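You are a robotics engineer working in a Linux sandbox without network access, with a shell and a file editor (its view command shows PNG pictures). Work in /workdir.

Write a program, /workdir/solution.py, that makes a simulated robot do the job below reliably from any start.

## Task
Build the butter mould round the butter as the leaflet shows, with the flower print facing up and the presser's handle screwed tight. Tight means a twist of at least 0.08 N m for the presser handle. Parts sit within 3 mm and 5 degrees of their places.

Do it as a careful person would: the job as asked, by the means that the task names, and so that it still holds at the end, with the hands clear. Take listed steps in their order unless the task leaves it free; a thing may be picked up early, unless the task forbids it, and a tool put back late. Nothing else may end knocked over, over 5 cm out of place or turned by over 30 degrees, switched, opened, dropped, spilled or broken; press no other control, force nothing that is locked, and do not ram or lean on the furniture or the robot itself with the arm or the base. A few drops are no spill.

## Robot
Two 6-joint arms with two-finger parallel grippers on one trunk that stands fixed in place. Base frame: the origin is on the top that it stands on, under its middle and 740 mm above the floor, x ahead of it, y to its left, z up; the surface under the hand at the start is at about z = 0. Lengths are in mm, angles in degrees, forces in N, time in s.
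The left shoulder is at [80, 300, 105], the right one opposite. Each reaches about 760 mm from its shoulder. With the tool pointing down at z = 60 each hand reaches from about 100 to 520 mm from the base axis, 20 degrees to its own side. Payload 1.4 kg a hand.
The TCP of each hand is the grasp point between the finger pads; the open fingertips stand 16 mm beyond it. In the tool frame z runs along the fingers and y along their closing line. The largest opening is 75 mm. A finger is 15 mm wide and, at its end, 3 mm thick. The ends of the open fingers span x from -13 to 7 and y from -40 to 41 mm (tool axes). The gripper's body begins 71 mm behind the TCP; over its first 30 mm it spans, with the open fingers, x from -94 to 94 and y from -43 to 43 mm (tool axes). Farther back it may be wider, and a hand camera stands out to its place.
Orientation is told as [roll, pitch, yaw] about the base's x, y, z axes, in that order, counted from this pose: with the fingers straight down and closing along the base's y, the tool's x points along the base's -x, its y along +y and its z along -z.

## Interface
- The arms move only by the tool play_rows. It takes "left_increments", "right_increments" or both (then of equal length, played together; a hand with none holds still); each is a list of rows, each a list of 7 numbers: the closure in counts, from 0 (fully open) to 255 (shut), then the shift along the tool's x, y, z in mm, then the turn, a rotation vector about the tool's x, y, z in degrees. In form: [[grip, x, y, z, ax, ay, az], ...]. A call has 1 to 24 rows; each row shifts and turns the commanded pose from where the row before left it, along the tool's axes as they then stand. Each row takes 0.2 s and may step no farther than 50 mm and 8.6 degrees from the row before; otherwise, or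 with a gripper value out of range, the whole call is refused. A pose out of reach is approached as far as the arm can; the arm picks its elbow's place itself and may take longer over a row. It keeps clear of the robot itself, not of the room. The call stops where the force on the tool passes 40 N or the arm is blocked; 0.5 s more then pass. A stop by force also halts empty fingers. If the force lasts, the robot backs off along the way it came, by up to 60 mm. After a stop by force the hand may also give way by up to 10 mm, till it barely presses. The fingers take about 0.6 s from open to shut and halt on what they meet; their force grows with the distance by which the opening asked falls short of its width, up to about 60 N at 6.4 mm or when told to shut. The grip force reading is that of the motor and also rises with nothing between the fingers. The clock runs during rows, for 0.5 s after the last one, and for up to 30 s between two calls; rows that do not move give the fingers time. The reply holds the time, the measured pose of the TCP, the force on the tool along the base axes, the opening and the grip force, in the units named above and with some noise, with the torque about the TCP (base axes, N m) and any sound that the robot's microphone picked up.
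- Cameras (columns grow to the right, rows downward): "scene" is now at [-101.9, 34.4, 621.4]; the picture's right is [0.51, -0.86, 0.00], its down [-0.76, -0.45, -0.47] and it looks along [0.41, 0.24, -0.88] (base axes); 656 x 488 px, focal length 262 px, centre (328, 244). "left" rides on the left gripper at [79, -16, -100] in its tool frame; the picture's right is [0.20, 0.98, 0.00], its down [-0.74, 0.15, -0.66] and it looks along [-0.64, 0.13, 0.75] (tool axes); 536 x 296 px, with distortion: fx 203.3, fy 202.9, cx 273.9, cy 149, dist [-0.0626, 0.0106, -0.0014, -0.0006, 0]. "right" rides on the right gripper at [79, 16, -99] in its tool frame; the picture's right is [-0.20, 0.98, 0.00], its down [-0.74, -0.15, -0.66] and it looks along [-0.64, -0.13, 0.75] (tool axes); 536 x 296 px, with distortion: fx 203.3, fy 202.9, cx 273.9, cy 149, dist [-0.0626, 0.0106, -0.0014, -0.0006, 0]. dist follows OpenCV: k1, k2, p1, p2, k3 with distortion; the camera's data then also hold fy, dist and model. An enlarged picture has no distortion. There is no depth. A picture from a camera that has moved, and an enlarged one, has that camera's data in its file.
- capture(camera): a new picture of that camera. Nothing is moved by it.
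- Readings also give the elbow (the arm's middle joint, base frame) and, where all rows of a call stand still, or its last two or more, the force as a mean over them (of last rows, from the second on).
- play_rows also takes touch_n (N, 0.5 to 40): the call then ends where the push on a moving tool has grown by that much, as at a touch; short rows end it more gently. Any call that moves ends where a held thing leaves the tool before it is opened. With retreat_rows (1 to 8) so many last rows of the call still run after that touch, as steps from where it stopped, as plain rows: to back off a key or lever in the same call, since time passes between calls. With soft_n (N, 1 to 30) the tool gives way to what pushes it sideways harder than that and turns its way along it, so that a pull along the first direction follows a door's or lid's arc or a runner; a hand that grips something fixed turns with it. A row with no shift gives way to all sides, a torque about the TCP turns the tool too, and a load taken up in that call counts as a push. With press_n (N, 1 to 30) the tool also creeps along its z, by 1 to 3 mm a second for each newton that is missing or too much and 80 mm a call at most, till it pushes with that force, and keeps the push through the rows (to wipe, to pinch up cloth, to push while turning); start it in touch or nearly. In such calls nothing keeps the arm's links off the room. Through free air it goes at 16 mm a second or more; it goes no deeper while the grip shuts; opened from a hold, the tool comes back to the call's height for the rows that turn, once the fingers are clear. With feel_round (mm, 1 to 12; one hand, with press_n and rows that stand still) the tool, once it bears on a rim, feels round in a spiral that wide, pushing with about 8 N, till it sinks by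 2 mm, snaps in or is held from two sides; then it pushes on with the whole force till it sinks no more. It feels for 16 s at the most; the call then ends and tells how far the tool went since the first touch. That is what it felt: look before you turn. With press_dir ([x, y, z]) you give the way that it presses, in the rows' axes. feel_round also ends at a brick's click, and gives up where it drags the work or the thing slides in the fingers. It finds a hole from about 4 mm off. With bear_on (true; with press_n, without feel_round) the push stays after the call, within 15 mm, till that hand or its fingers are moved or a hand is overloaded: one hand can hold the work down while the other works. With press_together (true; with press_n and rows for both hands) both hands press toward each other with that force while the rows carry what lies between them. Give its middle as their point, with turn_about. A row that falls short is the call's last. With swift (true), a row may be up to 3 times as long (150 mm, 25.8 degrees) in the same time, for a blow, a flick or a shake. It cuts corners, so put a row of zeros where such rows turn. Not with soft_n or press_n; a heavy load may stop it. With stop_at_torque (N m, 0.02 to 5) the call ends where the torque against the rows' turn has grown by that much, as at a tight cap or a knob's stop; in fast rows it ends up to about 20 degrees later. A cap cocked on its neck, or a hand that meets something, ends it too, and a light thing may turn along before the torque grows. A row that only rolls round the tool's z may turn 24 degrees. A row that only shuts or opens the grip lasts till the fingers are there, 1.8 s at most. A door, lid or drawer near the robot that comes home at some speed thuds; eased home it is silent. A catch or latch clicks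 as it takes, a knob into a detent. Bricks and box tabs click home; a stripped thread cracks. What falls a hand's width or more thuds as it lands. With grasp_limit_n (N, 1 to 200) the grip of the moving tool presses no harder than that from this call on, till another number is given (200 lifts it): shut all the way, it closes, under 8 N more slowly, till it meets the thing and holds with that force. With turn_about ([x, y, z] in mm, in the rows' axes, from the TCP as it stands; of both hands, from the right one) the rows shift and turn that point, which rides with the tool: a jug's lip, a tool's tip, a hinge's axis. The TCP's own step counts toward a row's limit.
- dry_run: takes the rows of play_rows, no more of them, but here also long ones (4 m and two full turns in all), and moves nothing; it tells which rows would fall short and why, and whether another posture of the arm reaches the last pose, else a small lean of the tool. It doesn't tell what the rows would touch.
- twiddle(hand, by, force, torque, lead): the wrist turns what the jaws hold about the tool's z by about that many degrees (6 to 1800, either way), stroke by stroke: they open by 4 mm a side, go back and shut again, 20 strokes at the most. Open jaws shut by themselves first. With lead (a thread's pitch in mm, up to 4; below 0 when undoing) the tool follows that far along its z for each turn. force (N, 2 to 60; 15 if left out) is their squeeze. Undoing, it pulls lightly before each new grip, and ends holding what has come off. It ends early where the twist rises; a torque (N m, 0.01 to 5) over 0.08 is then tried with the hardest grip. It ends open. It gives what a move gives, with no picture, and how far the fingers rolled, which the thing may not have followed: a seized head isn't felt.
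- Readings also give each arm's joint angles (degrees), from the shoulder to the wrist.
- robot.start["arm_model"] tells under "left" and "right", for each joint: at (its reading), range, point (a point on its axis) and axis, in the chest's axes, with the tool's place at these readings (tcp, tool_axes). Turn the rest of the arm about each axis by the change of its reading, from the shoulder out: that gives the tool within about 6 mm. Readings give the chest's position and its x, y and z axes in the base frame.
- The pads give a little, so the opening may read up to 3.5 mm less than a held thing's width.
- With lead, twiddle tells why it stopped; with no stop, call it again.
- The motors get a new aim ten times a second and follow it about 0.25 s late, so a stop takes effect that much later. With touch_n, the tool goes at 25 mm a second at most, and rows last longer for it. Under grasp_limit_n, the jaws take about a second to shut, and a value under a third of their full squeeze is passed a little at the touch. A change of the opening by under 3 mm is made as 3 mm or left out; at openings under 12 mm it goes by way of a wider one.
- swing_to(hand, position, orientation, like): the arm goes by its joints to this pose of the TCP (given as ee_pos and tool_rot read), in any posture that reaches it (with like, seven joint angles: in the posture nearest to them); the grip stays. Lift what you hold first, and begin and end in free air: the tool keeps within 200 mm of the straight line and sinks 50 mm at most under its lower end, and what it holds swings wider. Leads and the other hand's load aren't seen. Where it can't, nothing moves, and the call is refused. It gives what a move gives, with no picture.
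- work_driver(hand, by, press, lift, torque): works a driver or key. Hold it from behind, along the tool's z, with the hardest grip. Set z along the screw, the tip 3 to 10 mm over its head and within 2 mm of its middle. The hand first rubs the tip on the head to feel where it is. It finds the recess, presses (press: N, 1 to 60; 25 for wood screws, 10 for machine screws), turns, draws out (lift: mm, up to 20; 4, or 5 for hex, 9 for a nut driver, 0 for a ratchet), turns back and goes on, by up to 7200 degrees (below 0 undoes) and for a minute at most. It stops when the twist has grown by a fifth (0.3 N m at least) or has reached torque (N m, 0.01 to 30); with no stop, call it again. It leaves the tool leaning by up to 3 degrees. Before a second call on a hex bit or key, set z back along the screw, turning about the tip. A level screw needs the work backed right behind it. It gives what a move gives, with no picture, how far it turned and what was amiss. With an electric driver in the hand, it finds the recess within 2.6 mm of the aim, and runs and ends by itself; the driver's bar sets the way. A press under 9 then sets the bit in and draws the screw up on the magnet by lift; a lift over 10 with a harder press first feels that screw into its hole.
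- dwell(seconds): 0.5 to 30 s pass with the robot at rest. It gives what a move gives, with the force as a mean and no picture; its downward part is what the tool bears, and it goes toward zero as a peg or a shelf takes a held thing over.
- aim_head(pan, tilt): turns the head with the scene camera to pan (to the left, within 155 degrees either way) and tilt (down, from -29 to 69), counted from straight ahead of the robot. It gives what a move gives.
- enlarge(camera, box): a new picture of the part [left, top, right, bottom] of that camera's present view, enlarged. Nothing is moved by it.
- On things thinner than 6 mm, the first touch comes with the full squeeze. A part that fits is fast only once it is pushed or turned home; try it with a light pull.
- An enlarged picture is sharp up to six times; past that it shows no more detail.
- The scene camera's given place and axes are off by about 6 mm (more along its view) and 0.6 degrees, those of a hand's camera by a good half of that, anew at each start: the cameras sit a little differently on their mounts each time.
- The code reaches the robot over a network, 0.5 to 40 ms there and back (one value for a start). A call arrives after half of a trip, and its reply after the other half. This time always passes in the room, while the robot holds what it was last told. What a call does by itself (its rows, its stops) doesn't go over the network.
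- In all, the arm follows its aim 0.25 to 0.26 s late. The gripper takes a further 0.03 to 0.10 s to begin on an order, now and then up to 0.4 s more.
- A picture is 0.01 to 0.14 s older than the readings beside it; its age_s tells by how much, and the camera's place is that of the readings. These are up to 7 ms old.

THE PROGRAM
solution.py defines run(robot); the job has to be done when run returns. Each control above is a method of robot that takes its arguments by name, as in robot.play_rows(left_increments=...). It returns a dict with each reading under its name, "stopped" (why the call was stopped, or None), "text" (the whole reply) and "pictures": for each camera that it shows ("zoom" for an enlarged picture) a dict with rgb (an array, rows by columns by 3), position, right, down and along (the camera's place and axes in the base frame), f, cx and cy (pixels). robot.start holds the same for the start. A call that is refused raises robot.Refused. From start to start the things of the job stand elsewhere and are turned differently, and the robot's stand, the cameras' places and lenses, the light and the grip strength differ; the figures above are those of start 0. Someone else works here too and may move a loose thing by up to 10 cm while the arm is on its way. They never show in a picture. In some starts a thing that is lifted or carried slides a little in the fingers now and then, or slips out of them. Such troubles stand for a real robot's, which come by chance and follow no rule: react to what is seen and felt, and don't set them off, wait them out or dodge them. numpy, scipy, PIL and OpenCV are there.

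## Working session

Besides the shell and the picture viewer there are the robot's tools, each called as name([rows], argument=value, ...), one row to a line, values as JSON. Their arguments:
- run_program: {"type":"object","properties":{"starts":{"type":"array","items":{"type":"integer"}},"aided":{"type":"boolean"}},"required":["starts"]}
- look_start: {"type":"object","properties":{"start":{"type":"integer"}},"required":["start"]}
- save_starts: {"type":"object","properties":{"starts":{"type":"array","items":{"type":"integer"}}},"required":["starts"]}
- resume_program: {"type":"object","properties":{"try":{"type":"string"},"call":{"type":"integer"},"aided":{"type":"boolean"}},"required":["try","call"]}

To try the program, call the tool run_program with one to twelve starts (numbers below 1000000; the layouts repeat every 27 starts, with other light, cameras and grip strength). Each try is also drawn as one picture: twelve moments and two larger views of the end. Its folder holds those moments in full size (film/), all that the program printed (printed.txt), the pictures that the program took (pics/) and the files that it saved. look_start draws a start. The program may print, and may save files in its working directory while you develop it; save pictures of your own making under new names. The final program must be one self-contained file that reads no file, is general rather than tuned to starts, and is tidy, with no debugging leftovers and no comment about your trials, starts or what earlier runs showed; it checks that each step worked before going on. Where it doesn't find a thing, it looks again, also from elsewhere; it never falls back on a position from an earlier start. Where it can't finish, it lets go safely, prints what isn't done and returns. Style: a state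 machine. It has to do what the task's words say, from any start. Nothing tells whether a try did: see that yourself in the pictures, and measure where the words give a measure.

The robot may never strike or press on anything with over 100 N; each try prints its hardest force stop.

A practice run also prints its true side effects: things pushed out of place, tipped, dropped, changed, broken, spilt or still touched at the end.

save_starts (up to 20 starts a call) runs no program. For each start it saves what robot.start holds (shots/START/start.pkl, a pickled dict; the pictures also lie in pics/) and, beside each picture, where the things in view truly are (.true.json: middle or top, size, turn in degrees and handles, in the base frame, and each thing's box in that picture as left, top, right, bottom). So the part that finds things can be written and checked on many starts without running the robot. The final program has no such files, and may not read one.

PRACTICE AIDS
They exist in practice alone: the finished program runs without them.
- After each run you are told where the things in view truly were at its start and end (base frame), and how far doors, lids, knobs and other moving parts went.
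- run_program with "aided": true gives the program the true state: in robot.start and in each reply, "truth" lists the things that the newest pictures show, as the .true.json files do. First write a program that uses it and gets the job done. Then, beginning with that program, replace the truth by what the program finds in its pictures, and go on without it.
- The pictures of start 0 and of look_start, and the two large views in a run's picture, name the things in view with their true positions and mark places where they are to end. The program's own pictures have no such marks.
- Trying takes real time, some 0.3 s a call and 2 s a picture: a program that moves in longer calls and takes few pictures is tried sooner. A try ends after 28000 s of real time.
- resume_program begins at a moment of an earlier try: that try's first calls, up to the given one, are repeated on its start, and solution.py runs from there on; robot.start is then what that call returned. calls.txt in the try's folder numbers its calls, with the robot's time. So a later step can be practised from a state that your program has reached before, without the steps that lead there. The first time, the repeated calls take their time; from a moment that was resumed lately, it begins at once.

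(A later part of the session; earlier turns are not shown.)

```bash
cd /workdir; cat src/shape.py src/vision.py src/find.py
```

```text
# ---------------------------------------------------------------- shapes

COLOURS = {"table": (78, 80, 92), "hand": (62, 64, 76), "base": (182, 125, 88), "pale": (222, 180, 132),
           "dark": (120, 76, 58), "butter": (232, 220, 125), "brass": (150, 112, 30), "white": (220, 220, 228),
           "hollow": (72, 48, 34)}
COLOUR_AXES = np.array([[0.33, 0.45, 0.22], [0.6, 0.0, -0.6], [-0.45, 0.9, -0.45]], np.float32)


def tint_of(rgb):
    """Brightness, and two measures of hue that a shadow hardly changes."""
    tint = np.asarray(rgb, np.float32) @ COLOUR_AXES.T
    tint[..., 1:] *= 170 / (tint[..., :1] + 30)
    return tint


TINT = {name: tint_of(rgb) for name, rgb in COLOURS.items()}


def box_planes(b):
    """Six planes (normal, offset) of the box x0, x1, y0, y1, z0, z1."""
    normals = np.repeat(np.eye(3), 2, axis=0) * np.tile([-1, 1], 3)[:, None]
    return np.c_[normals, np.asarray(b, float) * np.tile([-1, 1], 3)]


def prism_planes(bottom, top):
    """Six planes of a convex solid between two quadrilaterals."""
    bottom, top = np.array(bottom, float), np.array(top, float)
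    corners = np.r_[bottom, top]
    faces = [bottom, top] + [corners[[i, (i + 1) % 4, (i + 1) % 4 + 4, i + 4]] for i in range(4)]
    planes = []
    for face in faces:
        n = np.cross(face[2] - face[0], face[3] - face[1])
        n *= np.sign(n @ (face.mean(0) - corners.mean(0))) / np.linalg.norm(n)
        planes.append([*n, (face @ n).mean()])
    return np.array(planes)


class Shape:
    """Convex solids that hide what lies behind them, and the edges that a camera may see."""

    def __init__(self):
        self.planes, self.tints = np.zeros((0, 6, 4)), np.zeros((0, 3))
        self.edges = np.zeros((0, 4, 3))
        self.creased, self.contrast = np.zeros(0, bool), np.zeros((0, 3))
        self.hollows = np.zeros((0, 6, 4))

    def solid(self, planes, colour):
        self.planes = np.r_[self.planes, [planes]]
        self.tints = np.r_[self.tints, [TINT[colour]]]
        return self

    def lines(self, edges, creased=True, contrast=(0, 0, 0)):
        """Each edge is its two ends and the normals of the two faces that meet in it."""
        edges = np.array(edges, float).reshape(-1, 4, 3)
        self.edges = np.r_[self.edges, edges]
        self.creased = np.r_[self.creased, np.broadcast_to(creased, len(edges))]
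        self.contrast = np.r_[self.contrast, np.broadcast_to(contrast, (len(edges), 3))]
        return self

    def block(self, colour, box, cuts=(), hollows=(), bevel=0.2):
        """A box less some other boxes; the hollows among those lie in shadow."""
        cuts = [*cuts, *hollows]
        grid = [np.unique(np.clip([b[2 * a + k] for b in [box, *cuts] for k in (0, 1)], box[2 * a], box[2 * a + 1]))
                for a in range(3)]
        mid = np.stack(np.meshgrid(*[(g[1:] + g[:-1]) / 2 for g in grid], indexing="ij"), -1)
        full = np.ones(mid.shape[:3], bool)
        for c in cuts:
            full &= ~((mid > c[0::2]) & (mid < c[1::2])).all(-1)
        left = full.copy()
        while left.any():
            lo = np.argwhere(left)[0]
            hi = lo + 1
            for a in range(3):
                while hi[a] < full.shape[a] and full[tuple(map(slice, lo, hi + np.eye(3, dtype=int)[a]))].all():
                    hi[a] += 1
            left[tuple(map(slice, lo, hi))] = False
            self.solid(box_planes([grid[a][k] for a in range(3) for k in (lo[a], hi[a])]), colour)
        padded = np.pad(full, 1)
        for a in range(3):
            b, c = (a + 1) % 3, (a + 2) % 3
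            cells = padded.transpose(a, b, c)
            for j, k in np.ndindex(len(grid[b]), len(grid[c])):
                round_edge = cells[:, j:j + 2, k:k + 2].reshape(-1, 4)
                kind = np.where(round_edge.sum(1) == 1, round_edge.argmax(1), -1)
                changes = np.flatnonzero(np.diff(kind))
                for i0, i1 in zip(changes, changes[1:]):
                    if kind[i1] >= 0:
                        edge = np.zeros((4, 3))
                        edge[2, b], edge[3, c] = 1 - 2 * (kind[i1] // 2), 1 - 2 * (kind[i1] % 2)
                        edge[:2, a], edge[:2, b], edge[:2, c] = grid[a][[i0, i1]], grid[b][j], grid[c][k]
                        edge[:2] -= bevel * (edge[2] + edge[3])
                        self.lines(edge)
        for h in hollows:
            self.hollows = np.r_[self.hollows, [box_planes(np.array(h) + np.tile([-0.1, 0.1], 3))]]
        return self

    def rounded(self, colour, box, radius):
        """A box whose edges are rounded off, so that only its outline is sharp."""
        core = Shape().block(colour, np.array(box) + np.tile([radius, -radius], 3), bevel=0)
        for a, b, n1, n2 in core.edges:
            arc = [np.cos(t) * n1 + np.sin(t) * n2 for t in np.linspace(0, np.pi / 2, 9)]
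            self.lines([[a + radius * arc[k], b + radius * arc[k], arc[k - 1], arc[k + 1]] for k in (1, 3, 5, 7)], False)
        return self.solid(box_planes(np.array(box) + np.tile([0.3, -0.3], 3) * radius), colour)

    def lathe(self, colour, profile, at=(0, 0), facets=24):
        """A body turned about z, from (radius, height) points that run upward."""
        profile = np.array(profile, float)
        step = np.diff(profile, axis=0)
        slope = np.c_[step[:, 1], -step[:, 0]] / np.linalg.norm(step, axis=1)[:, None]
        slope = np.r_[[[0, -1]], slope, [[0, 1]]]

        def spun(v, k, origin=(0, 0)):
            a = 2 * np.pi * k / facets
            return [origin[0] + v[0] * np.cos(a), origin[1] + v[0] * np.sin(a), v[1]]

        rings = [[spun(p, k, at), spun(p, k + 1, at), spun(slope[i], k + 0.5), spun(slope[i + 1], k + 0.5)]
                 for i, p in enumerate(profile) for k in range(facets) if slope[i, 1] < slope[i + 1, 1]]
        ribs = [[spun(profile[i], k, at), spun(profile[i + 1], k, at), spun(slope[i + 1], k - 0.5),
                 spun(slope[i + 1], k + 0.5)] for i in range(len(step)) for k in range(facets)]
        self.lines(rings + ribs, False)
        for (r0, z0), (r1, z1) in zip(profile, profile[1:]):
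            for phase in (0, 1, 2):
                ends = [[spun((1.03 * r, z), facets * (k + phase / 3) / 4, at) for k in range(4)]
                        for r, z in ((r0, z0), (r1, z1))]
                self.solid(prism_planes(*ends), colour)
        return self

    def prism(self, colour, bottom, top, outlined=True):
        """A convex solid between two quadrilaterals, of which only the flanks' outline is looked for."""
        planes = prism_planes(bottom, top)
        if outlined:
            self.lines([[bottom[i], top[i], planes[2 + i, :3], planes[2 + (i - 1) % 4, :3]] for i in range(4)], False)
        return self.solid(planes, colour)

    def marking(self, outline, z, inside, outside):
        """A patch of another colour on an upward face; its outline runs anticlockwise."""
        points = np.c_[outline, np.full(len(outline), z)]
        return self.lines([[a, b, UP, UP] for a, b in zip(points, np.roll(points, -1, 0))],
                          True, TINT[inside] - TINT[outside])

    def moved(self, T):
        out = Shape()
        out.__dict__.update(self.__dict__)
        for name in ("planes", "hollows"):
            normals = getattr(self, name)[..., :3] @ T[:3, :3].T
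            setattr(out, name, np.concatenate([normals, (getattr(self, name)[..., 3] + normals @ T[:3, 3])[..., None]], -1))
        out.edges = self.edges @ T[:3, :3].T
        out.edges[:, :2] += T[:3, 3]
        return out

    @staticmethod
    def joined(shapes):
        out = Shape()
        for name, empty in list(out.__dict__.items()):
            setattr(out, name, np.concatenate([empty] + [getattr(s, name) for s in shapes]))
        return out

    def cast(self, origin, rays):
        """For each ray: how many of its lengths to the first solid, and the colour to expect there."""
        if not len(self.planes):
            return np.full(len(rays), np.inf), np.tile(TINT["table"], (len(rays), 1))
        normals = self.planes[..., :3]
        rate = (rays @ normals.reshape(-1, 3).T).reshape(len(rays), -1, 6)
        rate[rate == 0] = 1e-12
        t = (self.planes[..., 3] - normals @ origin) / rate
        enter = np.where(rate < 0, t, -np.inf).max(2)
        leave = np.where(rate > 0, t, np.inf).min(2)
        enter[(enter > leave) | (enter < 0)] = np.inf
        first, reach = enter.argmin(1), enter.min(1)
        tint = np.where(np.isfinite(reach)[:, None], self.tints[first], TINT["table"])
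        spots = origin + rays * np.minimum(reach, 1e3)[:, None]
        for h in self.hollows:
            tint[(spots @ h[:, :3].T < h[:, 3]).all(1)] = TINT["hollow"]
        return reach, tint


def circle(x, y, radius, corners=16):
    a = np.arange(corners) * 2 * np.pi / corners
    return np.c_[x + radius * np.cos(a), y + radius * np.sin(a)]


# ---------------------------------------------------------------- fitting shapes to pictures

class View:
    """An undistorted picture and the pose of its camera."""

    def __init__(self, picture, T=None):
        rgb = np.ascontiguousarray(picture["rgb"])
        self.f, self.centre = picture["f"], np.array([picture["cx"], picture["cy"]]) - 0.5
        self.size = np.array(rgb.shape[1::-1])
        if picture.get("dist") is not None:
            lens = np.array([[self.f, 0, self.centre[0]], [0, picture["fy"], self.centre[1]], [0, 0, 1]])
            ideal = lens.copy()
            ideal[1, 1] = self.f
            rgb = cv2.undistort(rgb, lens, np.array(picture["dist"], float), None, ideal)
        self.rgb = rgb
        self.T = camera_pose(picture) if T is None else T
        self.colour = tint_of(rgb)
        self.slopes = {}

    def project(self, points):
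        p = apply(inv(self.T), points)
        return self.centre + self.f * p[..., :2] / np.maximum(p[..., 2:], 1.0)

    def rays(self, pixels):
        return np.c_[(pixels - self.centre) / self.f, np.ones(len(pixels))] @ self.T[:3, :3].T

    def covers(self, pixels, border=3):
        return ((pixels > border) & (pixels < self.size - 1 - border)).all(-1)

    def gradient(self, blur, pixels, normals):
        """The change of colour across the picture along the normals, scaled to a step's height."""
        if blur not in self.slopes:
            soft = cv2.GaussianBlur(self.colour, (0, 0), blur) * np.float32(2.5 * np.hypot(blur, 1.0) / 8)
            self.slopes[blur] = cv2.Sobel(soft, -1, 1, 0), cv2.Sobel(soft, -1, 0, 1)
        gx, gy = (lookup(g, pixels) for g in self.slopes[blur])
        return gx * normals[:, None, :1].astype(np.float32) + gy * normals[:, None, 1:].astype(np.float32)


def camera_pose(picture):
    axes = np.c_[picture["right"], picture["down"], picture["along"]]
    return pose(Rotation.from_matrix(axes).as_matrix(), picture["position"])


def lookup(image, pixels):
    pixels = pixels.astype(np.float32)
    return cv2.remap(image, pixels[..., 0], pixels[..., 1], cv2.INTER_LINEAR, borderMode=cv2.BORDER_CONSTANT)


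def adjoint(T):
    """Carries a small motion (mm, degrees) from the axes of T into the axes that T is given in."""
    R, p = T[:3, :3], T[:3, 3]
    return np.block([[R, np.radians(np.cross(p, R.T).T)], [np.zeros((3, 3)), R]])


def spread(sigmas, T=np.eye(4)):
    """The covariance of independent errors that act along and about the axes of T."""
    A = adjoint(T) * np.asarray(sigmas, float)
    return A @ A.T


class Samples:
    """Points on the edges of a shape that a view shows, with the step in colour to expect across each."""

    def __init__(self, shape, T, view, others, spacing):
        self.view = view
        placed = shape.moved(T)
        eye = view.T[:3, 3]
        a, b, n1, n2 = placed.edges.transpose(1, 0, 2)
        front1, front2 = ((eye - a) * n1).sum(1) > 0, ((eye - a) * n2).sum(1) > 0
        shown = (front1 != front2) | (placed.creased & front1)
        length = np.linalg.norm(b - a, axis=1)
        depth = np.maximum(np.linalg.norm((a + b) / 2 - eye, axis=1), 40.0)
        count = np.where(shown, np.ceil(length * view.f / depth / spacing), 0).astype(int)
        edge = np.repeat(np.arange(len(a)), count)
        along = (np.arange(len(edge)) - np.repeat(np.cumsum(count) - count, count) + 0.5) / count[edge]
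        way = (b - a)[edge] / length[edge, None]
        points = a[edge] + way * (along * length[edge])[:, None]
        pixels = view.project(points)
        tangent = (view.project(points + 0.1 * way) - pixels) * 10
        stretch = np.linalg.norm(tangent, axis=1) + 1e-9
        normals = np.c_[tangent[:, 1], -tangent[:, 0]] / stretch[:, None]
        weight = np.minimum(stretch * length[edge] / count[edge] / spacing, 1.5)
        keep = view.covers(pixels) & ((points - eye) @ view.T[:3, 2] > 20)
        edge, points, pixels, normals, weight = (v[keep] for v in (edge, points, pixels, normals, weight))
        keep = np.zeros(len(edge), bool)
        step = np.zeros((len(edge), 3))
        if len(edge):
            scene = Shape.joined([placed, others])
            distance = (points - eye) @ view.T[:3, 2]
            clear = (n1 + n2)[edge] * 0.35
            keep = scene.cast(eye, points + clear - eye)[0] > 0.995
            (reach1, tint1), (reach2, tint2) = (scene.cast(eye, view.rays(pixels + s * normals)) for s in (2.0, -2.0))
            for s in (3.5, -3.5):
                keep &= others.cast(eye, view.rays(pixels + s * normals))[0] > distance - 3
            step = np.where(placed.contrast[edge].any(1)[:, None], placed.contrast[edge], tint1 - tint2)
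            weight = weight * np.where(np.linalg.norm(step, axis=1) > 15, 1.0, 0.5)
        self.edge, self.pixels, self.normals, self.weight = (v[keep] for v in (edge, pixels, normals, weight))
        self.points = apply(inv(T), points[keep])
        height = np.linalg.norm(step[keep], axis=1)
        self.signed = height > 15
        self.step = (step[keep] / np.maximum(height, 1)[:, None]).astype(np.float32)

    def response(self, pixels, blur):
        """How much each place looks like the sample's edge, in steps of colour."""
        g = self.view.gradient(blur, pixels, self.normals)
        size = np.sqrt((g * g).sum(2))
        agree = (g * self.step[:, None]).sum(2)
        return np.where(self.signed[:, None], np.clip(1.5 * agree, 0, size), size)

    def motion(self, T):
        """Pixels per mm and per degree that the samples move with the shape."""
        here = self.view.project(apply(T, self.points))
        return np.stack([(self.view.project(apply(T @ twist(d), self.points)) - here) * 100 for d in np.eye(6) / 100], -1)

    def offsets(self, T, reach):
        """The distance along each normal to the edge in the picture, and how far to trust it."""
        way = np.arange(-reach - 1, reach + 1.01, 0.5)
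        here = self.view.project(apply(T, self.points))
        line = here[:, None] + self.normals[:, None] * way[None, :, None]
        side = (self.normals[:, ::-1] * [1.3, -1.3])[:, None]
        profile = sum(self.response(line + k * side, 0.8) for k in (-1, 0, 1)) / 3
        mid, before, after = profile[:, 1:-1], profile[:, :-2], profile[:, 2:]
        merit = (mid >= before) * (mid > after) * mid / (mid + 25) * np.exp(-0.5 * (way[1:-1] / (0.7 * reach)) ** 2)
        rows, best = np.arange(len(here)), merit.argmax(1)
        m, b, a = mid[rows, best], before[rows, best], after[rows, best]
        offset = way[best + 1] + 0.25 * (a - b) / np.maximum(2 * m - a - b, 1e-6)
        trust = np.where(merit[rows, best] > 0, m * m / (m * m + 15.0 ** 2), 0)
        return np.where(trust > 0, offset, 0), trust


Fit = namedtuple("Fit", "T cov support amount weakest")


def refine(shape, T, prior, cov, views, others, reaches):
    """Draw the shape's edges onto those in the pictures, held by what was known before."""
    known = np.linalg.inv(cov + 1e-8 * np.eye(6))
    for reach in reaches:
        sets = [s for s in (Samples(shape, T, v, others, 7.0) for v in views) if len(s.edge)]
        if not sets:
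            return Fit(T, cov, 0.0, 0.0, 0.0)
        J = np.concatenate([(s.motion(T) * s.normals[:, :, None]).sum(1) for s in sets])
        weight = np.concatenate([s.weight for s in sets])
        for _ in range(2):
            offset, trust = (np.concatenate(v) for v in zip(*(s.offsets(T, reach) for s in sets)))
            away, move = untwist(inv(prior) @ T), np.zeros(6)
            for scale in np.array([0.6, 0.4, 0.3, 0.25]) * reach:
                w = weight * trust / (1 + ((offset - J @ move) / scale) ** 2) ** 2 / (0.7 + 0.2 * reach) ** 2
                info = known + J.T @ (w[:, None] * J)
                move = np.linalg.solve(info, J.T @ (w * offset) - known @ away)
            T = T @ twist(move)
    met = weight * trust * np.exp(-0.5 * ((offset - J @ move) / 1.2) ** 2)
    borne, due = (J[:, :3].T @ (w[:, None] * J[:, :3]) + 3 * np.mean(J[:, :3] ** 2) * np.eye(3) for w in (met, weight))
    weakest = np.linalg.eigvals(np.linalg.solve(due, borne)).real.min()
    return Fit(T, np.linalg.inv(info), met.sum() / weight.sum(), weight.sum(), weakest)


def guesses(shape, T, cov, view, others, most):
    """The likeliest poses on a grid along the three ways in which the picture is least sure."""
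    s = Samples(shape, T, view, others, 7.0)
    if len(s.edge) > 160:
        s = Samples(shape, T, view, others, 7.0 * len(s.edge) / 160)
    if len(s.edge) < 8:
        return [T]
    root = np.linalg.cholesky(cov + 1e-8 * np.eye(6))
    motion = s.motion(T) @ root
    _, size, ways = np.linalg.svd(motion.reshape(-1, 6) / np.sqrt(len(s.edge)), full_matrices=False)
    blur = float(np.clip(np.round((125 * size[:3].prod() / 6000) ** (1 / 3) / 1.5), 1.5, 6))
    axes = [np.linspace(-2.8, 2.8, 2 * min(int(2.8 * v / (1.5 * blur)) + 1, 20) + 1) for v in size[:3]]
    grid = np.stack(np.meshgrid(*axes, indexing="ij"), -1).reshape(-1, 3)
    grid = grid[np.linalg.norm(grid, axis=1) < 3.2]
    moves = grid @ ways[:3]
    r = s.response(s.pixels[:, None] + (motion @ moves.T).transpose(0, 2, 1), blur)
    score = s.weight @ (r / (r + 30)) / s.weight.sum() - 0.004 * (grid ** 2).sum(1)
    found, top = [], score.max()
    while len(found) < most and score.max() > 0.8 * top - 0.01:
        best = score.argmax()
        found.append(T @ twist(root @ moves[best]))
        score[np.linalg.norm((grid - grid[best]) * size[:3], axis=1) < 4 * blur] = -1
    return found


def fit(shape, T, cov, views, others=Shape(), tries=3):
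    """The pose of a shape that is near T, with covariance cov in its own axes."""
    starts = guesses(shape, T, cov, views[0], others, tries) if tries else [T]
    rough = [refine(shape, start, T, cov, views[:1], others, (9, 5, 3) if tries else (4,)) for start in starts]
    best = max(rough, key=lambda f: f.support * np.sqrt(f.amount))
    return refine(shape, best.T, T, cov, views, others, (4, 2.5))


# ---------------------------------------------------------------- spotting things by their colour

def grid(xs, ys, zs):
    return np.stack(np.meshgrid(xs, ys, zs, indexing="ij"), -1).reshape(-1, 3).astype(float)


def colour_maps(view):
    """How much each pixel looks like each material, judged against the colour of the table."""
    logs = np.log(cv2.GaussianBlur(view.rgb.astype(np.float32), (0, 0), 0.7) + 8)
    pixels = view.project(grid(np.arange(50, 560, 10), np.arange(-600, 600, 10), [0]))
    seen = lookup(logs, pixels[view.covers(pixels)][None])[0] if view.covers(pixels).sum() > 50 else logs[::8, ::8].reshape(-1, 3)
    plain = seen.mean(1) + 2 * (seen[:, 0] - seen[:, 2])
    logs -= np.median(seen[plain <= np.percentile(plain, 70)], 0)
    bright, red = logs.mean(2), logs[..., 0] - logs[..., 2]
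    green = logs[..., 1] - (logs[..., 0] + logs[..., 2]) / 2

    def over(value, limit, width):
        return np.clip(0.5 + (value - limit) / width, 0, 1)

    warm, light = over(red, 0.25, 0.2), over(bright, 0.5, 0.3)
    yellow = warm * over(green, 0.12, 0.06) * over(bright, 0.3, 0.3)
    return {"table": (1 - warm) * (1 - light), "wood": warm * (1 - yellow), "yellow": yellow,
            "pale": warm * over(bright, 0.4, 0.3) * (1 - yellow), "dark": warm * (1 - light),
            "white": (1 - warm) * light, "light": over(bright, 0.35, 0.3), "clay": warm * (1 - over(green, 0.0, 0.08))}


Outline = namedtuple("Outline", "colour inside foot top normals yaws step")


def boxy(colour, x, y, z, step, inside=None):
    """Points within a box of these half widths and height, and points just clear of its lower and upper rim."""
    u, v = np.linspace(-0.85, 0.85, 6), np.linspace(-0.7, 0.7, 3)
    normals = np.array([(0, s, 0) for s in (-1, 1) for _ in u] + [(s, 0, 0) for s in (-1, 1) for _ in v], float)
    rim = np.r_[grid(u * x, [-y], [0]), grid(u * x, [y], [0]), grid([-x, x], v * y, [0])] + normals * (4 + step / 2)
    if inside is None:
        inside = grid(u * x, v * y, [0.1 * z, 0.9 * z])
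    return Outline(colour, inside, rim, rim + z * UP, normals, np.arange(0, 180, min(np.degrees(step / x), 15)), step)


def potty(colour, foot, top, z):
    ring = np.c_[circle(0, 0, 1), np.zeros(16)]
    inside = np.r_[ring * 0.9 * foot, ring * 0.9 * top + z * UP, ring * 0.45 * (foot + top) + z / 2 * UP]
    return Outline(colour, inside, ring * (foot + 15), ring * (top + 15) + z * UP, ring, [0], 10)


def sheet():
    face = grid(np.linspace(-195, 195, 9), [0], [8, 20, 120, 240])
    face[:, 1] = 96 - 0.51 * face[:, 2]
    rim = np.r_[grid(np.linspace(-195, 195, 9), [110], [0]), grid([-228, 228], [94, 85], [8])]
    return Outline("white", face, rim, rim, 0 * rim, np.arange(45, 136, 3), 12)


def outline(kind, rest):
    """What to look for where a thing rests this way."""
    if kind in OUTLINES and (rest[2, 2] > 0.9) != (kind == "handle"):
        return OUTLINES[kind]
    x, y, z = np.ptp(apply(rest, corners(kind)), axis=0)
    return boxy("dark" if kind in ("yoke", "handle") else "yellow" if kind == "butter" else "wood", x / 2, y / 2, z, 6)


OUTLINES = {
    "leaflet": sheet(), "crock": potty("clay", 80, 100, 193), "bowl": potty("light", 80, 150, 85),
    "base": boxy("wood", 130, 70, 25, 12), "rack": boxy("wood", 97, 58, 80, 12),
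    "butter": boxy("yellow", 52, 23.5, 48, 7), "saucer": boxy("white", 75, 45, 10, 9),
    "plate": boxy("pale", 54, 25, 12, 7), "presser": boxy("pale", 54, 25, 15, 7),
    "yoke": boxy("dark", 51, 7, 42, 5, np.r_[grid(np.linspace(-45, 45, 8), [0], [27, 38]), grid([-45, 45], [0], [6, 16])]),
    "handle": boxy("dark", 24, 16, 32, 5, grid([-18, -6, 6, 18], [-9, 0, 9], [17])),
}


def spot(kind, o, view, hidden, most, around=None, reach=0.0):
    """The likeliest places of an outline on the table, with scores; pixels that known things cover count for little."""
    maps = view.maps
    own, free = maps[o.colour] * (1 - hidden), np.maximum(maps["table"], 0.8 * hidden)
    if kind == "crock":
        free = 1 - own
    own = np.maximum(own, 0.35 * hidden)
    places = grid(np.arange(-40, 780, o.step), np.arange(-900, 900, o.step), [0])
    if around is not None:
        places = places[np.linalg.norm(places[:, :2] - around[:2], axis=1) < reach]
    pixels = view.project(places + o.inside[:, 2].mean() * UP)
    places = places[view.covers(pixels) & (cv2.blur(own, (7, 7))[tuple(np.clip(pixels, 0, view.size - 1).astype(int).T[::-1])] > 0.4)]
    if not len(places):
        return []

    def scores(places, yaw):
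        R = turn("z", yaw)[:3, :3]
        facing = (view.T[:3, 3] - places) @ (o.normals @ R.T).T > (o.foot * o.normals).sum(1)
        rim = places[:, None] + np.where(facing[..., None], o.foot @ R.T, o.top @ R.T)
        within = lookup(own, view.project(places[:, None] + o.inside @ R.T)).mean(1)
        return within * within * lookup(free, view.project(rim)).mean(1)

    table = np.array([np.concatenate([scores(part, yaw) for part in np.array_split(places, len(places) // 8000 + 1)])
                      for yaw in o.yaws])
    found = []
    while len(found) < most and table.max() > 0.12:
        k, i = np.unravel_index(table.argmax(), table.shape)
        found.append((float(table[k, i]), flat(*places[i, :2], o.yaws[k])))
        table[:, np.linalg.norm(places - places[i], axis=1) < 3 * o.step] = 0
    return found


def cover(view, corners, grow=1):
    """A mask of the pixels within the hulls of these sets of points."""
    mask = np.zeros(view.rgb.shape[:2], np.float32)
    for points in corners:
        if (apply(inv(view.T), points)[:, 2] > 5).all():
            hull = cv2.convexHull(np.clip(view.project(points), -3000, 3000).round().astype(np.int32))
            cv2.fillConvexPoly(mask, hull, 1.0)
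    return cv2.dilate(mask, np.ones((2 * grow + 1,) * 2, np.uint8))
```

```bash
cd /workdir; cat src/parts.py src/plan.py src/harness.py
```

```text
# ---------------------------------------------------------------- the things of the job

def make_base():
    shape = Shape().block("base", (-130, 130, -70, 70, 0, 25), bevel=0.1,
                          hollows=[(-100.5, 100.5, y - 6.5, y + 6.5, 17, 25) for y in (-32, 32)])
    for x in (-42, 42):
        shape.lathe("brass", [(3.45, 25), (3.45, 30), (1.9, 32)], (x, 0), 12)
    return shape


def make_plate():
    shape = Shape().block("pale", (-54, 54, -25, 25, 0, 12))
    for x in (-42, 42):
        shape.marking(circle(x, 0, 4.3), 12, "hollow", "pale")
    return shape


def make_hand(opening):
    shape = Shape()
    for s in (-1, 1):
        tip, knuckle, root = ([[x0, s * (opening / 2 + y0), z], [x1, s * (opening / 2 + y0), z],
                               [x1, s * (opening / 2 + y1), z], [x0, s * (opening / 2 + y1), z]]
                              for z, x0, x1, y0, y1 in FINGER)
        shape.prism("hand", tip, knuckle).prism("hand", knuckle, root)
        shape.lines([[tip[1], tip[2], UP, [1, 0, 0]]], False)
    return shape.solid(box_planes((-94, 6, -28 - opening / 2, 28 + opening / 2, -85, -55)), "hand")


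FINGER = [(16, -6, 6.5, 0, 2.75), (-9.8, -25.3, 6.5, 0, 7.3), (-56, -73.6, 7.2, 4.9, 26)]
HANDLE_PROFILE = [(14, 0), (14, 16), (18, 30), (18, 40), (13, 48), (6, 51)]
SHAPES = {
    "base": make_base(),
    "plate": make_plate(),
    "butter": Shape().rounded("butter", (-52, 52, -23.5, 23.5, 0, 48), 4),
    "side": Shape().block("pale", (-100, 100, -6, 6, 0, 76), cuts=[(x - 7.5, x + 7.5, -6, 6, 68, 76) for x in (-83, 83)],
                          hollows=[(x - 6.2, x + 6.2, -6, -2.2, 0, 76) for x in (-61.3, 61.3)]),
    "end": Shape().block("pale", (-29, 29, -5.7, 5.7, 0, 68)),
    "yoke": Shape().block("dark", (-51, 51, -7, 7, 0, 42), cuts=[(-39, 39, -7, 7, 0, 22)]),
    "presser": Shape().block("pale", (-54, 54, -25, 25, 0, 15)).lathe("brass", [(6, 15), (6, 26.5), (4.5, 29)]),
    "handle": Shape().lathe("dark", HANDLE_PROFILE, facets=32),
    "rack": Shape().block("dark", (-90, 90, -66, 66, 0, 22), cuts=[(-90, 90, y - 7, y + 7, 8, 22) for y in (-46, 0, 46)]),
    "saucer": Shape().block("white", (-75, 75, -45, 45, 0, 12), cuts=[(-70, 70, -40, 40, 4, 12)], bevel=0.5),
    "crock": Shape().lathe("dark", [(80, 0), (110, 110), (100, 193)]),
    "bowl": Shape().lathe("white", [(80, 0), (150, 85)]),
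    "leaflet": Shape().solid(prism_planes(*([[-210, y, z], [210, y, z], [210, -96, z], [-210, -96, z]]
                                            for y, z in ((96, 0), (-39, 265)))), "white"),
}
# Half length, half width, height and the radius by which the outline is rounded out.
BULK = {"base": (130, 70, 25, 0), "plate": (54, 25, 12, 0), "butter": (52, 23.5, 48, 0), "side": (100, 6, 76, 0),
        "end": (29, 5.7, 68, 0), "yoke": (51, 7, 42, 0), "presser": (54, 25, 15, 0), "handle": (0, 0, 51, 18),
        "rack": (90, 66, 22, 0), "saucer": (75, 45, 12, 0), "crock": (0, 0, 200, 120), "bowl": (0, 0, 85, 154),
        "leaflet": (215, 100, 265, 0)}
IN_RACK = {"side 1": flat(0, 46, 0, 8), "side 2": flat(0, 0, 0, 8), "end 1": flat(-47, -46, 0, 8), "end 2": flat(47, -46, 0, 8)}
PLACES = {"plate": shift(z=25), "butter": shift(z=37), "side A": flat(0, 32, 0, 17), "side B": flat(0, -32, 180, 17),
          "end A": flat(61.3, 0, 90, 25), "end B": flat(-61.3, 0, 90, 25), "yoke A": flat(83, 0, 90, 63),
          "yoke B": flat(-83, 0, 90, 63), "presser": shift(z=85), "handle": shift(z=100)}
LYING = shift(z=17) @ turn("y", 82) @ shift(z=-25.5)
USUAL_REST = {"base": shift(z=3), "butter": shift(z=2), "handle": LYING}


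def corners(kind):
    """Points whose hull is the thing."""
    if kind in ("crock", "bowl", "handle"):
        return SHAPES[kind].edges[:, 0]
    if kind == "leaflet":
        return np.r_[grid([-210, 210], [96], [0]), grid([-210, 210], [-39], [265])]
    x, y, z, _ = BULK[kind]
    return grid([-x, x], [-y, y], [0, z])


def levelled(kind, T):
    """The pose T brought over the origin, with the thing's longer way along x."""
    points = apply(T, corners(kind))[:, :2]
    middle = points.mean(0)
    x, y = np.linalg.svd(points - middle, full_matrices=False)[2][0]
    return inv(flat(*middle, np.degrees(np.arctan2(y, x)))) @ T


# ---------------------------------------------------------------- planning grips and paths

Grip = namedtuple("Grip", "T width depth drop cost")
Node = namedtuple("Node", "goal T entry skew")
Leg = namedtuple("Leg", "name side grip spin goal place cost")
SPINS = {"side": [0], "handle": range(0, 360, 15)}
# The heights over its place at which a part has to find its way into, or on to, something.
GATES = {"plate": [7], "butter": [2], "side": [8], "end": [68], "yoke": [30, 8], "presser": [8], "handle": [14]}
# The height of the line about which a part may be tipped on its way in, and by how many degrees at each height.
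SKEW_IN = {"yoke": (22, [0, 8, 20], [6, 12, 22]), "end": (0, [30, 55, 68], [0, 3, 7])}
SKEW_OUT = {"yoke": (36, [0], [25]), "butter": (24, [0, 30], [10, 20]), "plate": (6, [0, 10], [4, 12]),
            "presser": (8, [0, 10], [4, 12]), "side": (70, [0], [5]), "end": (62, [0], [5])}
CLEAR = 8.0


def pinch(kind, width, depth, drop=0.0, xs=(0,), yaws=(0,), cost=0.0):
    """Grips from above, at many leans about the closing line, with the fingertips this deep below the top."""
    grips = []
    for lean in range(-45, 66, 5):
        a = np.radians(lean)
        low = max(z * np.cos(a) + u * np.sin(a) for u, z in ((6.5, 6), (-6, 6), (-25, -20)))
        grips += [Grip(shift(x, 0, BULK[kind][2] - depth + low) @ turn("z", yaw) @ turn("y", 180 - lean) @ shift(z=-10),
                       width, depth, drop, cost + (lean / 45) ** 2) for x in xs for yaw in yaws]
    return grips


GRIPS = {
    "plate": pinch("plate", 50, 9.5) + pinch("plate", 50, 9.5, xs=(-42, -21, 21, 42), cost=1.0),
    "butter": pinch("butter", 47, 32) + pinch("butter", 47, 32, xs=(-18, 18), cost=3.0),
    "side": pinch("side", 12, 10.5, 4.5, yaws=(0, 180), cost=0.5) + pinch("side", 12, 20, 1, (-75, 75), (0, 180)),
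    "end": pinch("end", 11.4, 11, 5) + pinch("end", 58, 12, 14, yaws=(90,), cost=1.5),
    "yoke": pinch("yoke", 14, 12, 1) + pinch("yoke", 14, 12, 3, (-40, 40), cost=1.0),
    "presser": pinch("presser", 50, 10, 5) + pinch("presser", 50, 10, 5, (-42, -21, 21, 42), cost=1.0),
    "handle": [Grip(shift(z=35) @ turn("y", 180 - lean) @ shift(z=-6), 36, 26, 0, (lean / 120) ** 2) for lean in range(-130, 131, 5)],
}


def hand_balls(side, opening):
    """Balls (x, y, z, radius) that fill the hand, in the tool's axes; the first are the points of the fingers' ends."""
    half, eye = opening / 2, -17 if side == "left" else 17
    tips = [(x, s * (half + y), z, 0) for z, back, thick in ((16, -6, 2.75), (7, -12.7, 4.3), (-9.8, -25.3, 7.3))
            for x in (back, back / 2 + 3, 6.5) for y in (0, thick) for s in (-1, 1)]
    bones = [(x, s * (half + y), z, r) for z, back, y, r in ((-25, -33, 7.5, 9), (-45, -52, 13, 14))
             for x in np.linspace(back, -2, 4) for s in (-1, 1)]
    body = [(x, y, -71, 21) for x in (-78, -44, -10) for y in (-max(half + 12, 28), 0, max(half + 12, 28))]
    rest = [(-44, 0, z, 38) for z in (-110, -150, -190)] + [(87, eye, -107, 25), (55, eye, -112, 18), (20, 0, -112, 18)]
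    return np.array(tips + bones + body + rest, float)


TIPS = 36
UNDERSIDE = np.array([(-78, 0, -71, 21), (-44, 0, -110, 38), (87, 0, -107, 25), (-33, 0, -25, 9)], float)
ARM_BALLS = [np.array(b, float) for b in ([(0, 0, 264, 55), (0, 0, 190, 45)], [(-20, 0, z, 50) for z in (50, 120, 190, 252)],
                                          [(0, 0, 35, 42), (-30, 0, 74, 40), (-65, 0, 74, 40)])]


def skin(kind):
    """Balls that cover a carried thing."""
    x, y, z, r = BULK[kind]
    points = grid(np.linspace(-x, x, int(x / 8) + 1), np.linspace(-y, y, int(y / 12) + 1 + (y > 0)), [r, z / 2, z - r])
    return np.c_[points, np.full(len(points), r)]


class Room:
    """Everything that an arm has to keep clear of, as boxes with rounded outlines."""

    def __init__(self, world, leaving=()):
        self.world = world
        solids = [(world.pose(n), BULK[kind_of(n)]) for n in world.things()
                  if n not in leaving and kind_of(n) != "leaflet" and world.parent[n] not in MOUNT]
        solids += [(shift(*at[:2]), (0, 0, 150, 52)) for at in MOUNT.values()]
        solids += [(np.eye(4), (0, 0, 60, 50)), (turn("y", -10), (0, 0, 700, 42))]
        if "leaflet" in world.value:
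            solids.append((world.pose("leaflet") @ shift(y=96) @ turn("x", 27) @ shift(y=-40), (215, 50, 305, 0)))
        if "presser" in world.things() and "presser" not in leaving and world.parent["presser"] not in MOUNT:
            solids.append((world.pose("presser"), (0, 0, 29, 6)))
        self.frames = np.array([inv(T) for T, _ in solids], np.float32)
        self.sizes = np.array([size for _, size in solids], np.float32)

    def gaps(self, centres):
        """From each point to the nearest thing or the table."""
        points = centres.reshape(-1, 3).astype(np.float32)
        p = points @ np.swapaxes(self.frames[:, :3, :3], 1, 2) + self.frames[:, None, :3, 3]
        x, y, z, r = self.sizes.T[..., None]
        u, v = np.abs(p[..., 0]) - x, np.abs(p[..., 1]) - y
        aside = np.hypot(np.maximum(u, 0), np.maximum(v, 0)) + np.minimum(np.maximum(u, v), 0) - r
        above = np.abs(p[..., 2] - z / 2) - z / 2
        gap = np.hypot(np.maximum(aside, 0), np.maximum(above, 0)) + np.minimum(np.maximum(aside, above), 0)
        return np.minimum(gap.min(0), points[:, 2]).reshape(centres.shape[:-1])

    def clearance(self, side, qs, balls):
        """For sets of joint readings: the gap of each of these balls in the tool's axes, and last that of the arm."""
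        *links, _ = frames(side, qs + self.world.value[side + " joints"])
        tool = self.world.tool_at(side, qs)
        centres = apply(tool, balls[:, :3])
        own = (centres - links[0][..., None, :3, 3]) @ links[0][..., :3, :3]
        own[..., 2] -= np.clip(own[..., 2], 0, UPPER)
        gaps = np.minimum(self.gaps(centres), np.linalg.norm(own, axis=-1) - 35) - balls[:, 3]
        arm = np.concatenate([self.gaps(apply(T, b[:, :3])) - b[:, 3] for T, b in zip(links, ARM_BALLS)], -1)
        return np.concatenate([gaps, arm.min(-1, keepdims=True)], -1)


def strain(q):
    """The cost of a posture: nothing in the midst of the joints' ranges, without bound near their ends."""
    room = leeway(q, 6)
    return np.where(room > 1.5, np.minimum(8 / np.maximum(room, 1), 8) ** 1.5 * 0.5, np.inf)


def above(world, side, T, height):
    """Joint readings that hold the tool this much higher, leaning outward as far as the wrist needs it."""
    outward = flat(*T[:2, 3], np.degrees(np.arctan2(*(T[:3, 3] - MOUNT[side])[1::-1])), T[2, 3])
    qs = world.joints_for(side, shift(z=height) @ outward @ turn("y", -np.arange(0, 70, 3.0)) @ inv(outward) @ T)
    return qs[np.argmax(np.minimum(leeway(qs), 4.0))]


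def entering(world, side, skew, T, hold, height):
    """Joint readings, and their cost, that hold a part this much above the pose T, tipped as far as reach asks and fit allows."""
    pivot, heights, limits = skew or (0, [0], [0])
    skews = np.linspace(-1, 1, 21 if skew else 1) * np.interp(height, heights, limits)
    qs = world.joints_for(side, shift(z=height) @ T @ shift(z=pivot) @ turn("x", skews) @ shift(z=-pivot) @ hold)
    costs = strain(qs) + np.abs(skews) / 3
    best = costs.argmin() if np.isfinite(costs.min()) else leeway(qs).argmax()
    return qs[best], costs[best]


def find_path(world, side, start, end, balls):
    """Joint stops that lead from start to end clear of everything, by way of raised or folded postures if need be."""
    room = Room(world)
    ends = room.clearance(side, np.array([start, end]), balls).min(0)

    def detours(q):
        T = world.tool_at(side, q)
        raised = [above(world, side, T, h) for h in (25, 60, 130)]
        return [[], raised[:1], raised[:2], raised, raised[:2] + [folded(q)]]

    known = {}

    def cost(a, b):
        key = (*a, *b)
        if key not in known:
            qs = between(a, b, 2.5)
            gaps = room.clearance(side, qs, balls)
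            steps = np.linalg.norm(np.diff(world.tool_at(side, qs)[:, :3, 3], axis=0), axis=1)
            tight = np.clip(1 - gaps.min(1) / 35, 0, 2) ** 2
            barred = (gaps < np.minimum(CLEAR, ends - 1.0)).any() or leeway(qs[1:]).min() < min(1, leeway(start), leeway(end)) - 1
            known[key] = steps.sum() + np.abs(b - a).max() * 3 + 12 * steps @ (tight[1:] + tight[:-1]) + 1e5 * barred
        return known[key]

    arrivals = detours(end)
    paths = [[start, *out, *back[::-1], end] for out in detours(start) for back in arrivals]
    price, path = min(((sum(map(cost, p, p[1:])), p) for p in paths), key=lambda pair: pair[0])
    return path[1:] if price < 1e5 else None


def about(axis, degrees):
    return shift(*axis) @ turn("z", degrees) @ shift(*-axis)


def screw_sweep(world, side, tools, axis):
    """How many degrees the tool can be turned clockwise round an upright axis."""
    fine = leeway(world.joints_for(side, about(axis, -np.arange(0, 141, 10)) @ tools[..., None, :, :])) > 3
    return 10 * np.cumprod(fine, -1).sum(-1) - 10


def entry_of(world, name):
    """How far a part has to be lifted to come free."""
    return {"rack": 14, "base": GATES[kind_of(name)][0], "presser": 14}.get(world.parent[name], 4)


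class Router:
    """Finds the cheapest way to bring a part to a goal: in one grip, or by setting it down to grip it anew."""

    def __init__(self, world, name, goals, allowed, held=None):
        self.world, self.name, self.kind, self.goals, self.allowed = world, name, kind_of(name), goals, allowed
        self.grips = GRIPS[self.kind] + ([held] if held else [])
        self.spins = turn("z", np.array(SPINS.get(self.kind, [0, 180]), float))
        self.room = Room(world, [name])
        self.nodes = [Node(None, world.pose(name), entry_of(world, name), SKEW_OUT.get(self.kind))]
        self.nodes += [Node(goal, T, GATES[self.kind][0], SKEW_IN.get(self.kind)) for goal, T in goals.items()]
        self.costs = self.reach(self.nodes)
        self.checked = set()
        if held:
            start = 0, 0, list(MOUNT).index(world.parent[name]), len(self.grips) - 1
            self.costs[0] = np.inf
            self.costs[start] = 0
            self.checked.add(start)

    def lifts(self, entry):
        return np.array([max(entry + CLEAR, g.depth + g.drop + 5) for g in self.grips])

    def reach(self, nodes):
        """Costs by the arms' reach alone, for each node, spin, arm and grip."""
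        costs = np.full((len(nodes), len(self.spins), 2, len(self.grips)), np.inf)
        holds = np.array([g.T for g in self.grips])
        tools = np.array([node.T for node in nodes])[:, None, None] @ self.spins[:, None] @ holds
        rise = np.array([self.lifts(node.entry) for node in nodes])[:, None] + np.zeros(tools.shape[:3])
        lowest = (tools[..., 2, :3] @ UNDERSIDE[:, :3].T - UNDERSIDE[:, 3]).min(-1) + tools[..., 2, 3]
        level = (np.abs(tools[..., 2, 1]) < 0.3) & (lowest > 0)
        for s, side in enumerate(MOUNT):
            near = level & (np.linalg.norm(tools[..., :2, 3] - MOUNT[side][:2], axis=-1) < 680)
            lifted = tools[near]
            lifted[:, 2, 3] += rise[near]
            costs[:, :, s][near] = np.maximum(*(strain(self.world.joints_for(side, T)) for T in (tools[near], lifted)))
            for n, (goal, T, entry, skew) in enumerate(nodes):
                for k, g in np.argwhere(near[n] & (costs[n, :, s] > 0.5)) if skew else []:
                    costs[n, k, s, g] = max(entering(self.world, side, skew, T @ self.spins[k], holds[g], h)[1] for h in (0, rise[n, k, g]))
                if goal == "handle":
                    onward = screw_sweep(self.world, side, shift(z=entry) @ tools[n], T[:3, 3])
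                    costs[n, :, s] += np.where(onward >= 40, 3 - np.minimum(onward, 120) / 40 + 30 * (1 + tools[n, ..., 2, 2]), np.inf)
            costs[:, :, s] += 8 * tools[..., 2, 1] ** 2 + np.array([g.cost for g in self.grips]) / 2
        return costs

    def check(self, n, k, s, g):
        """Add the cost of coming close to other things."""
        (goal, T, entry, skew), grip, side = self.nodes[n], self.grips[g], list(MOUNT)[s]
        heights = np.linspace(grip.drop if goal else 0, self.lifts(entry)[g], 3)
        qs = np.array([entering(self.world, side, skew, T @ self.spins[k], grip.T, h)[0] for h in heights])
        gaps = self.room.clearance(side, qs, hand_balls(side, min(grip.width + (6 if goal else 18), 75))).min(0)
        tips, rest = gaps[:TIPS].min(), gaps[TIPS:].min()
        barred = tips < 0.7 or rest < -6 or not self.allowed(side, qs)
        self.costs[n, k, s, g] += np.inf if barred else 2 * max(0, 1 - rest / 15) ** 2 + max(0, -rest)
        self.checked.add((n, k, s, g))

    def add_rests(self, free):
        """Offer places on the table where the part may be set down."""
        places = grid(np.arange(120, 560, 45), np.arange(-630, 631, 45), [0])
        x, y, _, r = BULK[self.kind]
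        ring = np.c_[circle(0, 0, max(x + r, 40) + 20, 12), np.zeros(12)]
        rests = [(np.eye(4), [0]), (LYING, range(0, 360, 45))] if self.kind == "handle" else \
            [(np.eye(4), range(0, 360 if self.kind == "side" else 180, 30))]
        nodes, crowding = [], []
        for rest, yaws in rests:
            for T in (flat(*p[:2], yaw) for p in places for yaw in yaws):
                outline = apply(T, grid(np.linspace(-x - r - 15, x + r + 15, 9), [-y - r - 25, 0, y + r + 25], [0]))
                gap = self.room.gaps(outline + 22 * UP).min()
                if gap > 15 and free(outline):
                    nodes.append(Node(None, T @ rest, 4, None))
                    crowding.append(1 - min(self.room.gaps(apply(T, ring) + 60 * UP).min() / 60, 1))
        if nodes:
            self.nodes += nodes
            self.costs = np.r_[self.costs, self.reach(nodes) + 0.5 * np.array(crowding)[:, None, None, None]]

    def route(self, busy, most):
        """The first leg of the best route of at most so many legs."""
        first_rest = 1 + len(self.goals)
        for _ in range(400):
            costs = self.costs.min(1).reshape(len(self.nodes), -1)
            left = np.where(np.arange(len(self.nodes)) < first_rest, 0.0, np.inf)
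            left[0], stages = np.inf, []
            for _ in range(most):
                carry = (costs + left[:, None]).min(0)
                stages.append(((costs + left[:, None]).argmin(0), (costs + carry).argmin(1)))
                left[first_rest:] = (costs + carry).min(1)[first_rest:] + 3.0
            total = costs[0] + carry + np.repeat([0 if side == busy else 0.4 for side in MOUNT], len(self.grips))
            if not np.isfinite(total.min()):
                return None
            steps, n, hold = [], 0, total.argmin()
            for stage in range(most - 1, -1, -1):
                s, g = divmod(hold, len(self.grips))
                steps += [(m, self.costs[m, :, s, g].argmin(), s, g) for m in (n, stages[stage][0][hold])]
                n = steps[-1][0]
                if n < first_rest:
                    break
                hold = stages[stage - 1][1][n]
            unchecked = [step for step in steps if step not in self.checked]
            if not unchecked:
                (_, k, s, g), (n, j, _, _) = steps[:2]
                goal, T = self.nodes[n][:2]
                self.legs = len(steps) // 2
                place = T @ self.spins[j] @ inv(self.spins[k])
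                return Leg(self.name, list(MOUNT)[s], self.grips[g], self.spins[k], goal, place, total.min())
            for step in unchecked:
                self.check(*step)
        return None


def choose_leg(world, names, goals, busy, free, allowed, held=None):
    """The next move for any of these like parts toward any of these goals."""
    routers = [Router(world, name, goals, allowed, held) for name in names]
    legs = [leg for leg in (router.route(busy, 1) for router in routers) if leg]
    if not legs or min(leg.cost for leg in legs) > 6:
        for router in routers:
            router.add_rests(free)
        legs += [leg for leg in (router.route(busy, 3) for router in routers) if leg]
    return min(legs, key=lambda leg: leg.cost, default=None)


# ================================================================ development harness
import pickle, os, time, traceback
np.set_printoptions(precision=2, suppress=True, linewidth=200)
LOG = open("log.txt", "w")
os.makedirs("ov", exist_ok=True); os.makedirs("ck", exist_ok=True)
class Counted:
    def __init__(s, robot, n=0): s._r, s.n, s.t = robot, n, 0
    def __getattr__(s, k):
        v = getattr(s._r, k)
        if k in ("start", "Refused"): return v
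        def call(**kw):
            s.n += 1; r = v(**kw); s.t = r.get("time_s", s.t)
            if r.get("stopped"): trace("STOPPED", k, r["stopped"])
            if "out of reach" in r.get("text", ""): trace("STOPPED reach", r["text"].split("out of reach")[1][:150].replace("\n", " "))
            snd = r.get("sound") or r.get("sounds")
            if snd: trace("SOUND", snd)
            elif any(w in r.get("text", "") for w in ("hear", "sound", "thud", "click", "crack")): trace("TEXT", r["text"][-300:])
            return r
        return call
ROBOT = None
def trace(*a):
    print(f"{ROBOT.n:4d} {ROBOT.t:5.0f}", *[f"{x:.2f}" if isinstance(x, (float, np.floating)) else x for x in a], file=LOG, flush=True)
def show(job, view, label):
    w = job.world; view.T = w.pose(view.camera); k = 1.5
    im = cv2.resize(view.rgb, None, fx=k, fy=k, interpolation=cv2.INTER_CUBIC)
    names = [n for n in w.things() if n not in SCENERY and np.linalg.norm(w.pose(n)[:3, 3] - view.T[:3, 3]) < (450 if view.camera != "scene camera" else 2000)]
    for n in names + ([kind_of(view.camera)] if label == "fingers" else []):
        s = Samples(w.shape(n), w.pose(n), view, w.surroundings(view, [n]), 7.0)
        if not len(s.edge): continue
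        off, tr = s.offsets(w.pose(n), 2.5)
        for p, o, t in zip(s.pixels, off, tr):
            c = (0, 255, 0) if abs(o) < 0.8 and t > .3 else ((0, 200, 255) if t > .3 else (255, 0, 255))
            cv2.circle(im, tuple(np.round(((p + .5) * k - .5) * 16).astype(int).tolist()), 14, c, -1, cv2.LINE_AA, 4)
    cv2.putText(im, f"{ROBOT.n} {label}", (4, 16), 0, 0.55, (255, 255, 0), 2)
    cv2.imwrite(f"ov/{ROBOT.n:04d}.jpg", im[..., ::-1], [cv2.IMWRITE_JPEG_QUALITY, 88])
class Saver(pickle.Pickler):
    def persistent_id(s, o):
        if o is ROBOT: return "ROBOT"
        if isinstance(o, type) and globals().get(o.__name__) is o: return o.__name__
class Loader(pickle.Unpickler):
    def persistent_load(s, k): return globals()[k]
def mark(job, state):
    trace("==", state.__name__, job.leg.name if job.leg else "")
    for v in [job.eyes.table, *job.eyes.lens.values()]:
        if v is not None: v.slopes = {}
    if job.eyes.table is not None: job.eyes.table.maps = {"table": job.eyes.table.maps["table"]}; job.eyes.table.colour = None
    for v in job.eyes.lens.values(): v.colour = v.rgb = None
    for a in job.arms.values(): a.reply = {k: v for k, v in a.reply.items() if k != "pictures"}
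    if state.__name__ in CHECKPOINTS:
        with open(f"ck/{ROBOT.n:04d}.pkl", "wb") as f: Saver(f).dump((job, state.__name__, ROBOT.n))
CHECKPOINTS = ("choose", "line_up", "push", "screw", "check", "grasp", "give_up", "carry", "recover", "regrip")
def run(robot):
    global ROBOT
    ROBOT = Counted(robot); t0 = time.time()
    try:
        if RESUME:
            job, state, ROBOT.n = Loader(open(RESUME, "rb")).load()
            job.run(getattr(job, ENTER or state))
        else:
            job = Job(ROBOT); job.run(job.wake)
    except Exception:
        trace(traceback.format_exc()); print(traceback.format_exc()[-600:])
    trace("END real", time.time() - t0, "cpu", time.process_time())
```

```bash
cd /workdir; nproc; free -g | head -2; df -h . | tail -1; for d in runs/022_*; do echo $d $(stat -c %y $d/log.txt | cut -c12-19) $(tail -1 $d/log.txt); done; cat sm.sh lg.sh ov.py sub.py; ls runs/022_start31
```

```text
2
               total        used        free      shared  buff/cache   available
Mem:               3           0           3           0           0           3
/dev/vda        252G  3.1G   79G   4% /
runs/022_start27 16:40:53 281 316 END real 496.54 cpu 38.98
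runs/022_start28 16:50:16 559 693 END real 1038.35 cpu 82.10
runs/022_start29 16:37:48 163 203 END real 295.08 cpu 19.67
runs/022_start30 16:36:58 169 210 END real 240.77 cpu 14.35
runs/022_start31 16:43:22 307 417 END real 646.06 cpu 55.23
runs/022_start32 16:40:11 262 318 END real 454.67 cpu 37.37
runs/022_start33 16:35:24 539 28 END real 146.21 cpu 10.74
runs/022_start35 16:36:40 146 165 END real 243.60 cpu 18.52
#!/bin/bash
# sm.sh RUN... : one summary per run
for r in "$@"; do for d in runs/$r*; do echo "## $d: $(grep -c wiggled $d/log.txt) wiggles; legs: $(grep ' LEG ' $d/log.txt | awk '{printf "%s%s ", substr($4,1,2), ($0 ~ /None/ ? "~" : "")}')"; grep 'SETBACK\|MOVED\|UNSEEN\|STOPPED\|SOUND\|TEXT\|Error\|END\|CHECK.*False' $d/log.txt | sed 's/  */ /g' | cut -c1-200; done; done
#!/bin/bash
# lg.sh RUN [from [to]] : filtered log
grep -v ' note \| travel \| identify \| scenery \| == ' runs/$1*/log.txt | awk -v a=${2:-0} -v b=${3:-99999} '($1+0>=a && $1+0<=b) || $1+0==0' | sed 's/  */ /g; s/\[ /[/g' | cut -c1-170
import sys,glob
from PIL import Image
# ov.py RUN COLS call numbers... -> tmp/a.png
fs=[f'{glob.glob("runs/"+sys.argv[1]+"*")[0]}/ov/{int(n):04d}.jpg' for n in sys.argv[3:]]; cols=int(sys.argv[2])
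ims=[Image.open(f) for f in fs]; w=min(804,1500//cols); h=w*444//804
W=Image.new('RGB',(w*cols,h*((len(ims)+cols-1)//cols)))
for k,i in enumerate(ims): i.thumbnail((w,h),Image.LANCZOS); W.paste(i,(w*(k%cols),h*(k//cols)))
W.save('tmp/a.png')
def sub(f,a,b):
    f='/workdir/src/'+f+'.py' if '/' not in f else f
    s=open(f).read(); assert s.count(a)==1,(f,a,s.count(a)); open(f,'w').write(s.replace(a,b))
def between(f,a,b,new):
    f='/workdir/src/'+f+'.py'; s=open(f).read(); assert s.count(a)==1,(f,a,s.count(a)); i=s.index(a); j=s.index(b,i+1) if b else len(s)
    open(f,'w').write(s[:i]+new+s[j:])
calls.txt
ck
film.png
log.txt
ov
printed.txt
solution.py
```

```bash
cd /workdir; ./sm.sh 022_start31 | cut -c1-200 | head -60
```

```text
## runs/022_start31: 12 wiggles; legs: pl pl bu bu bu bu bu si si si en en en en 
 74 103 SETBACK the fingers missed the butter
 107 152 SETBACK the butter does not sit right
 241 334 SETBACK the end 1 does not go in
 263 361 SETBACK the end 1 does not go in
 285 389 SETBACK the end 1 does not go in
 307 417 SETBACK the end 1 does not go in
 307 417 END real 646.06 cpu 55.23
```

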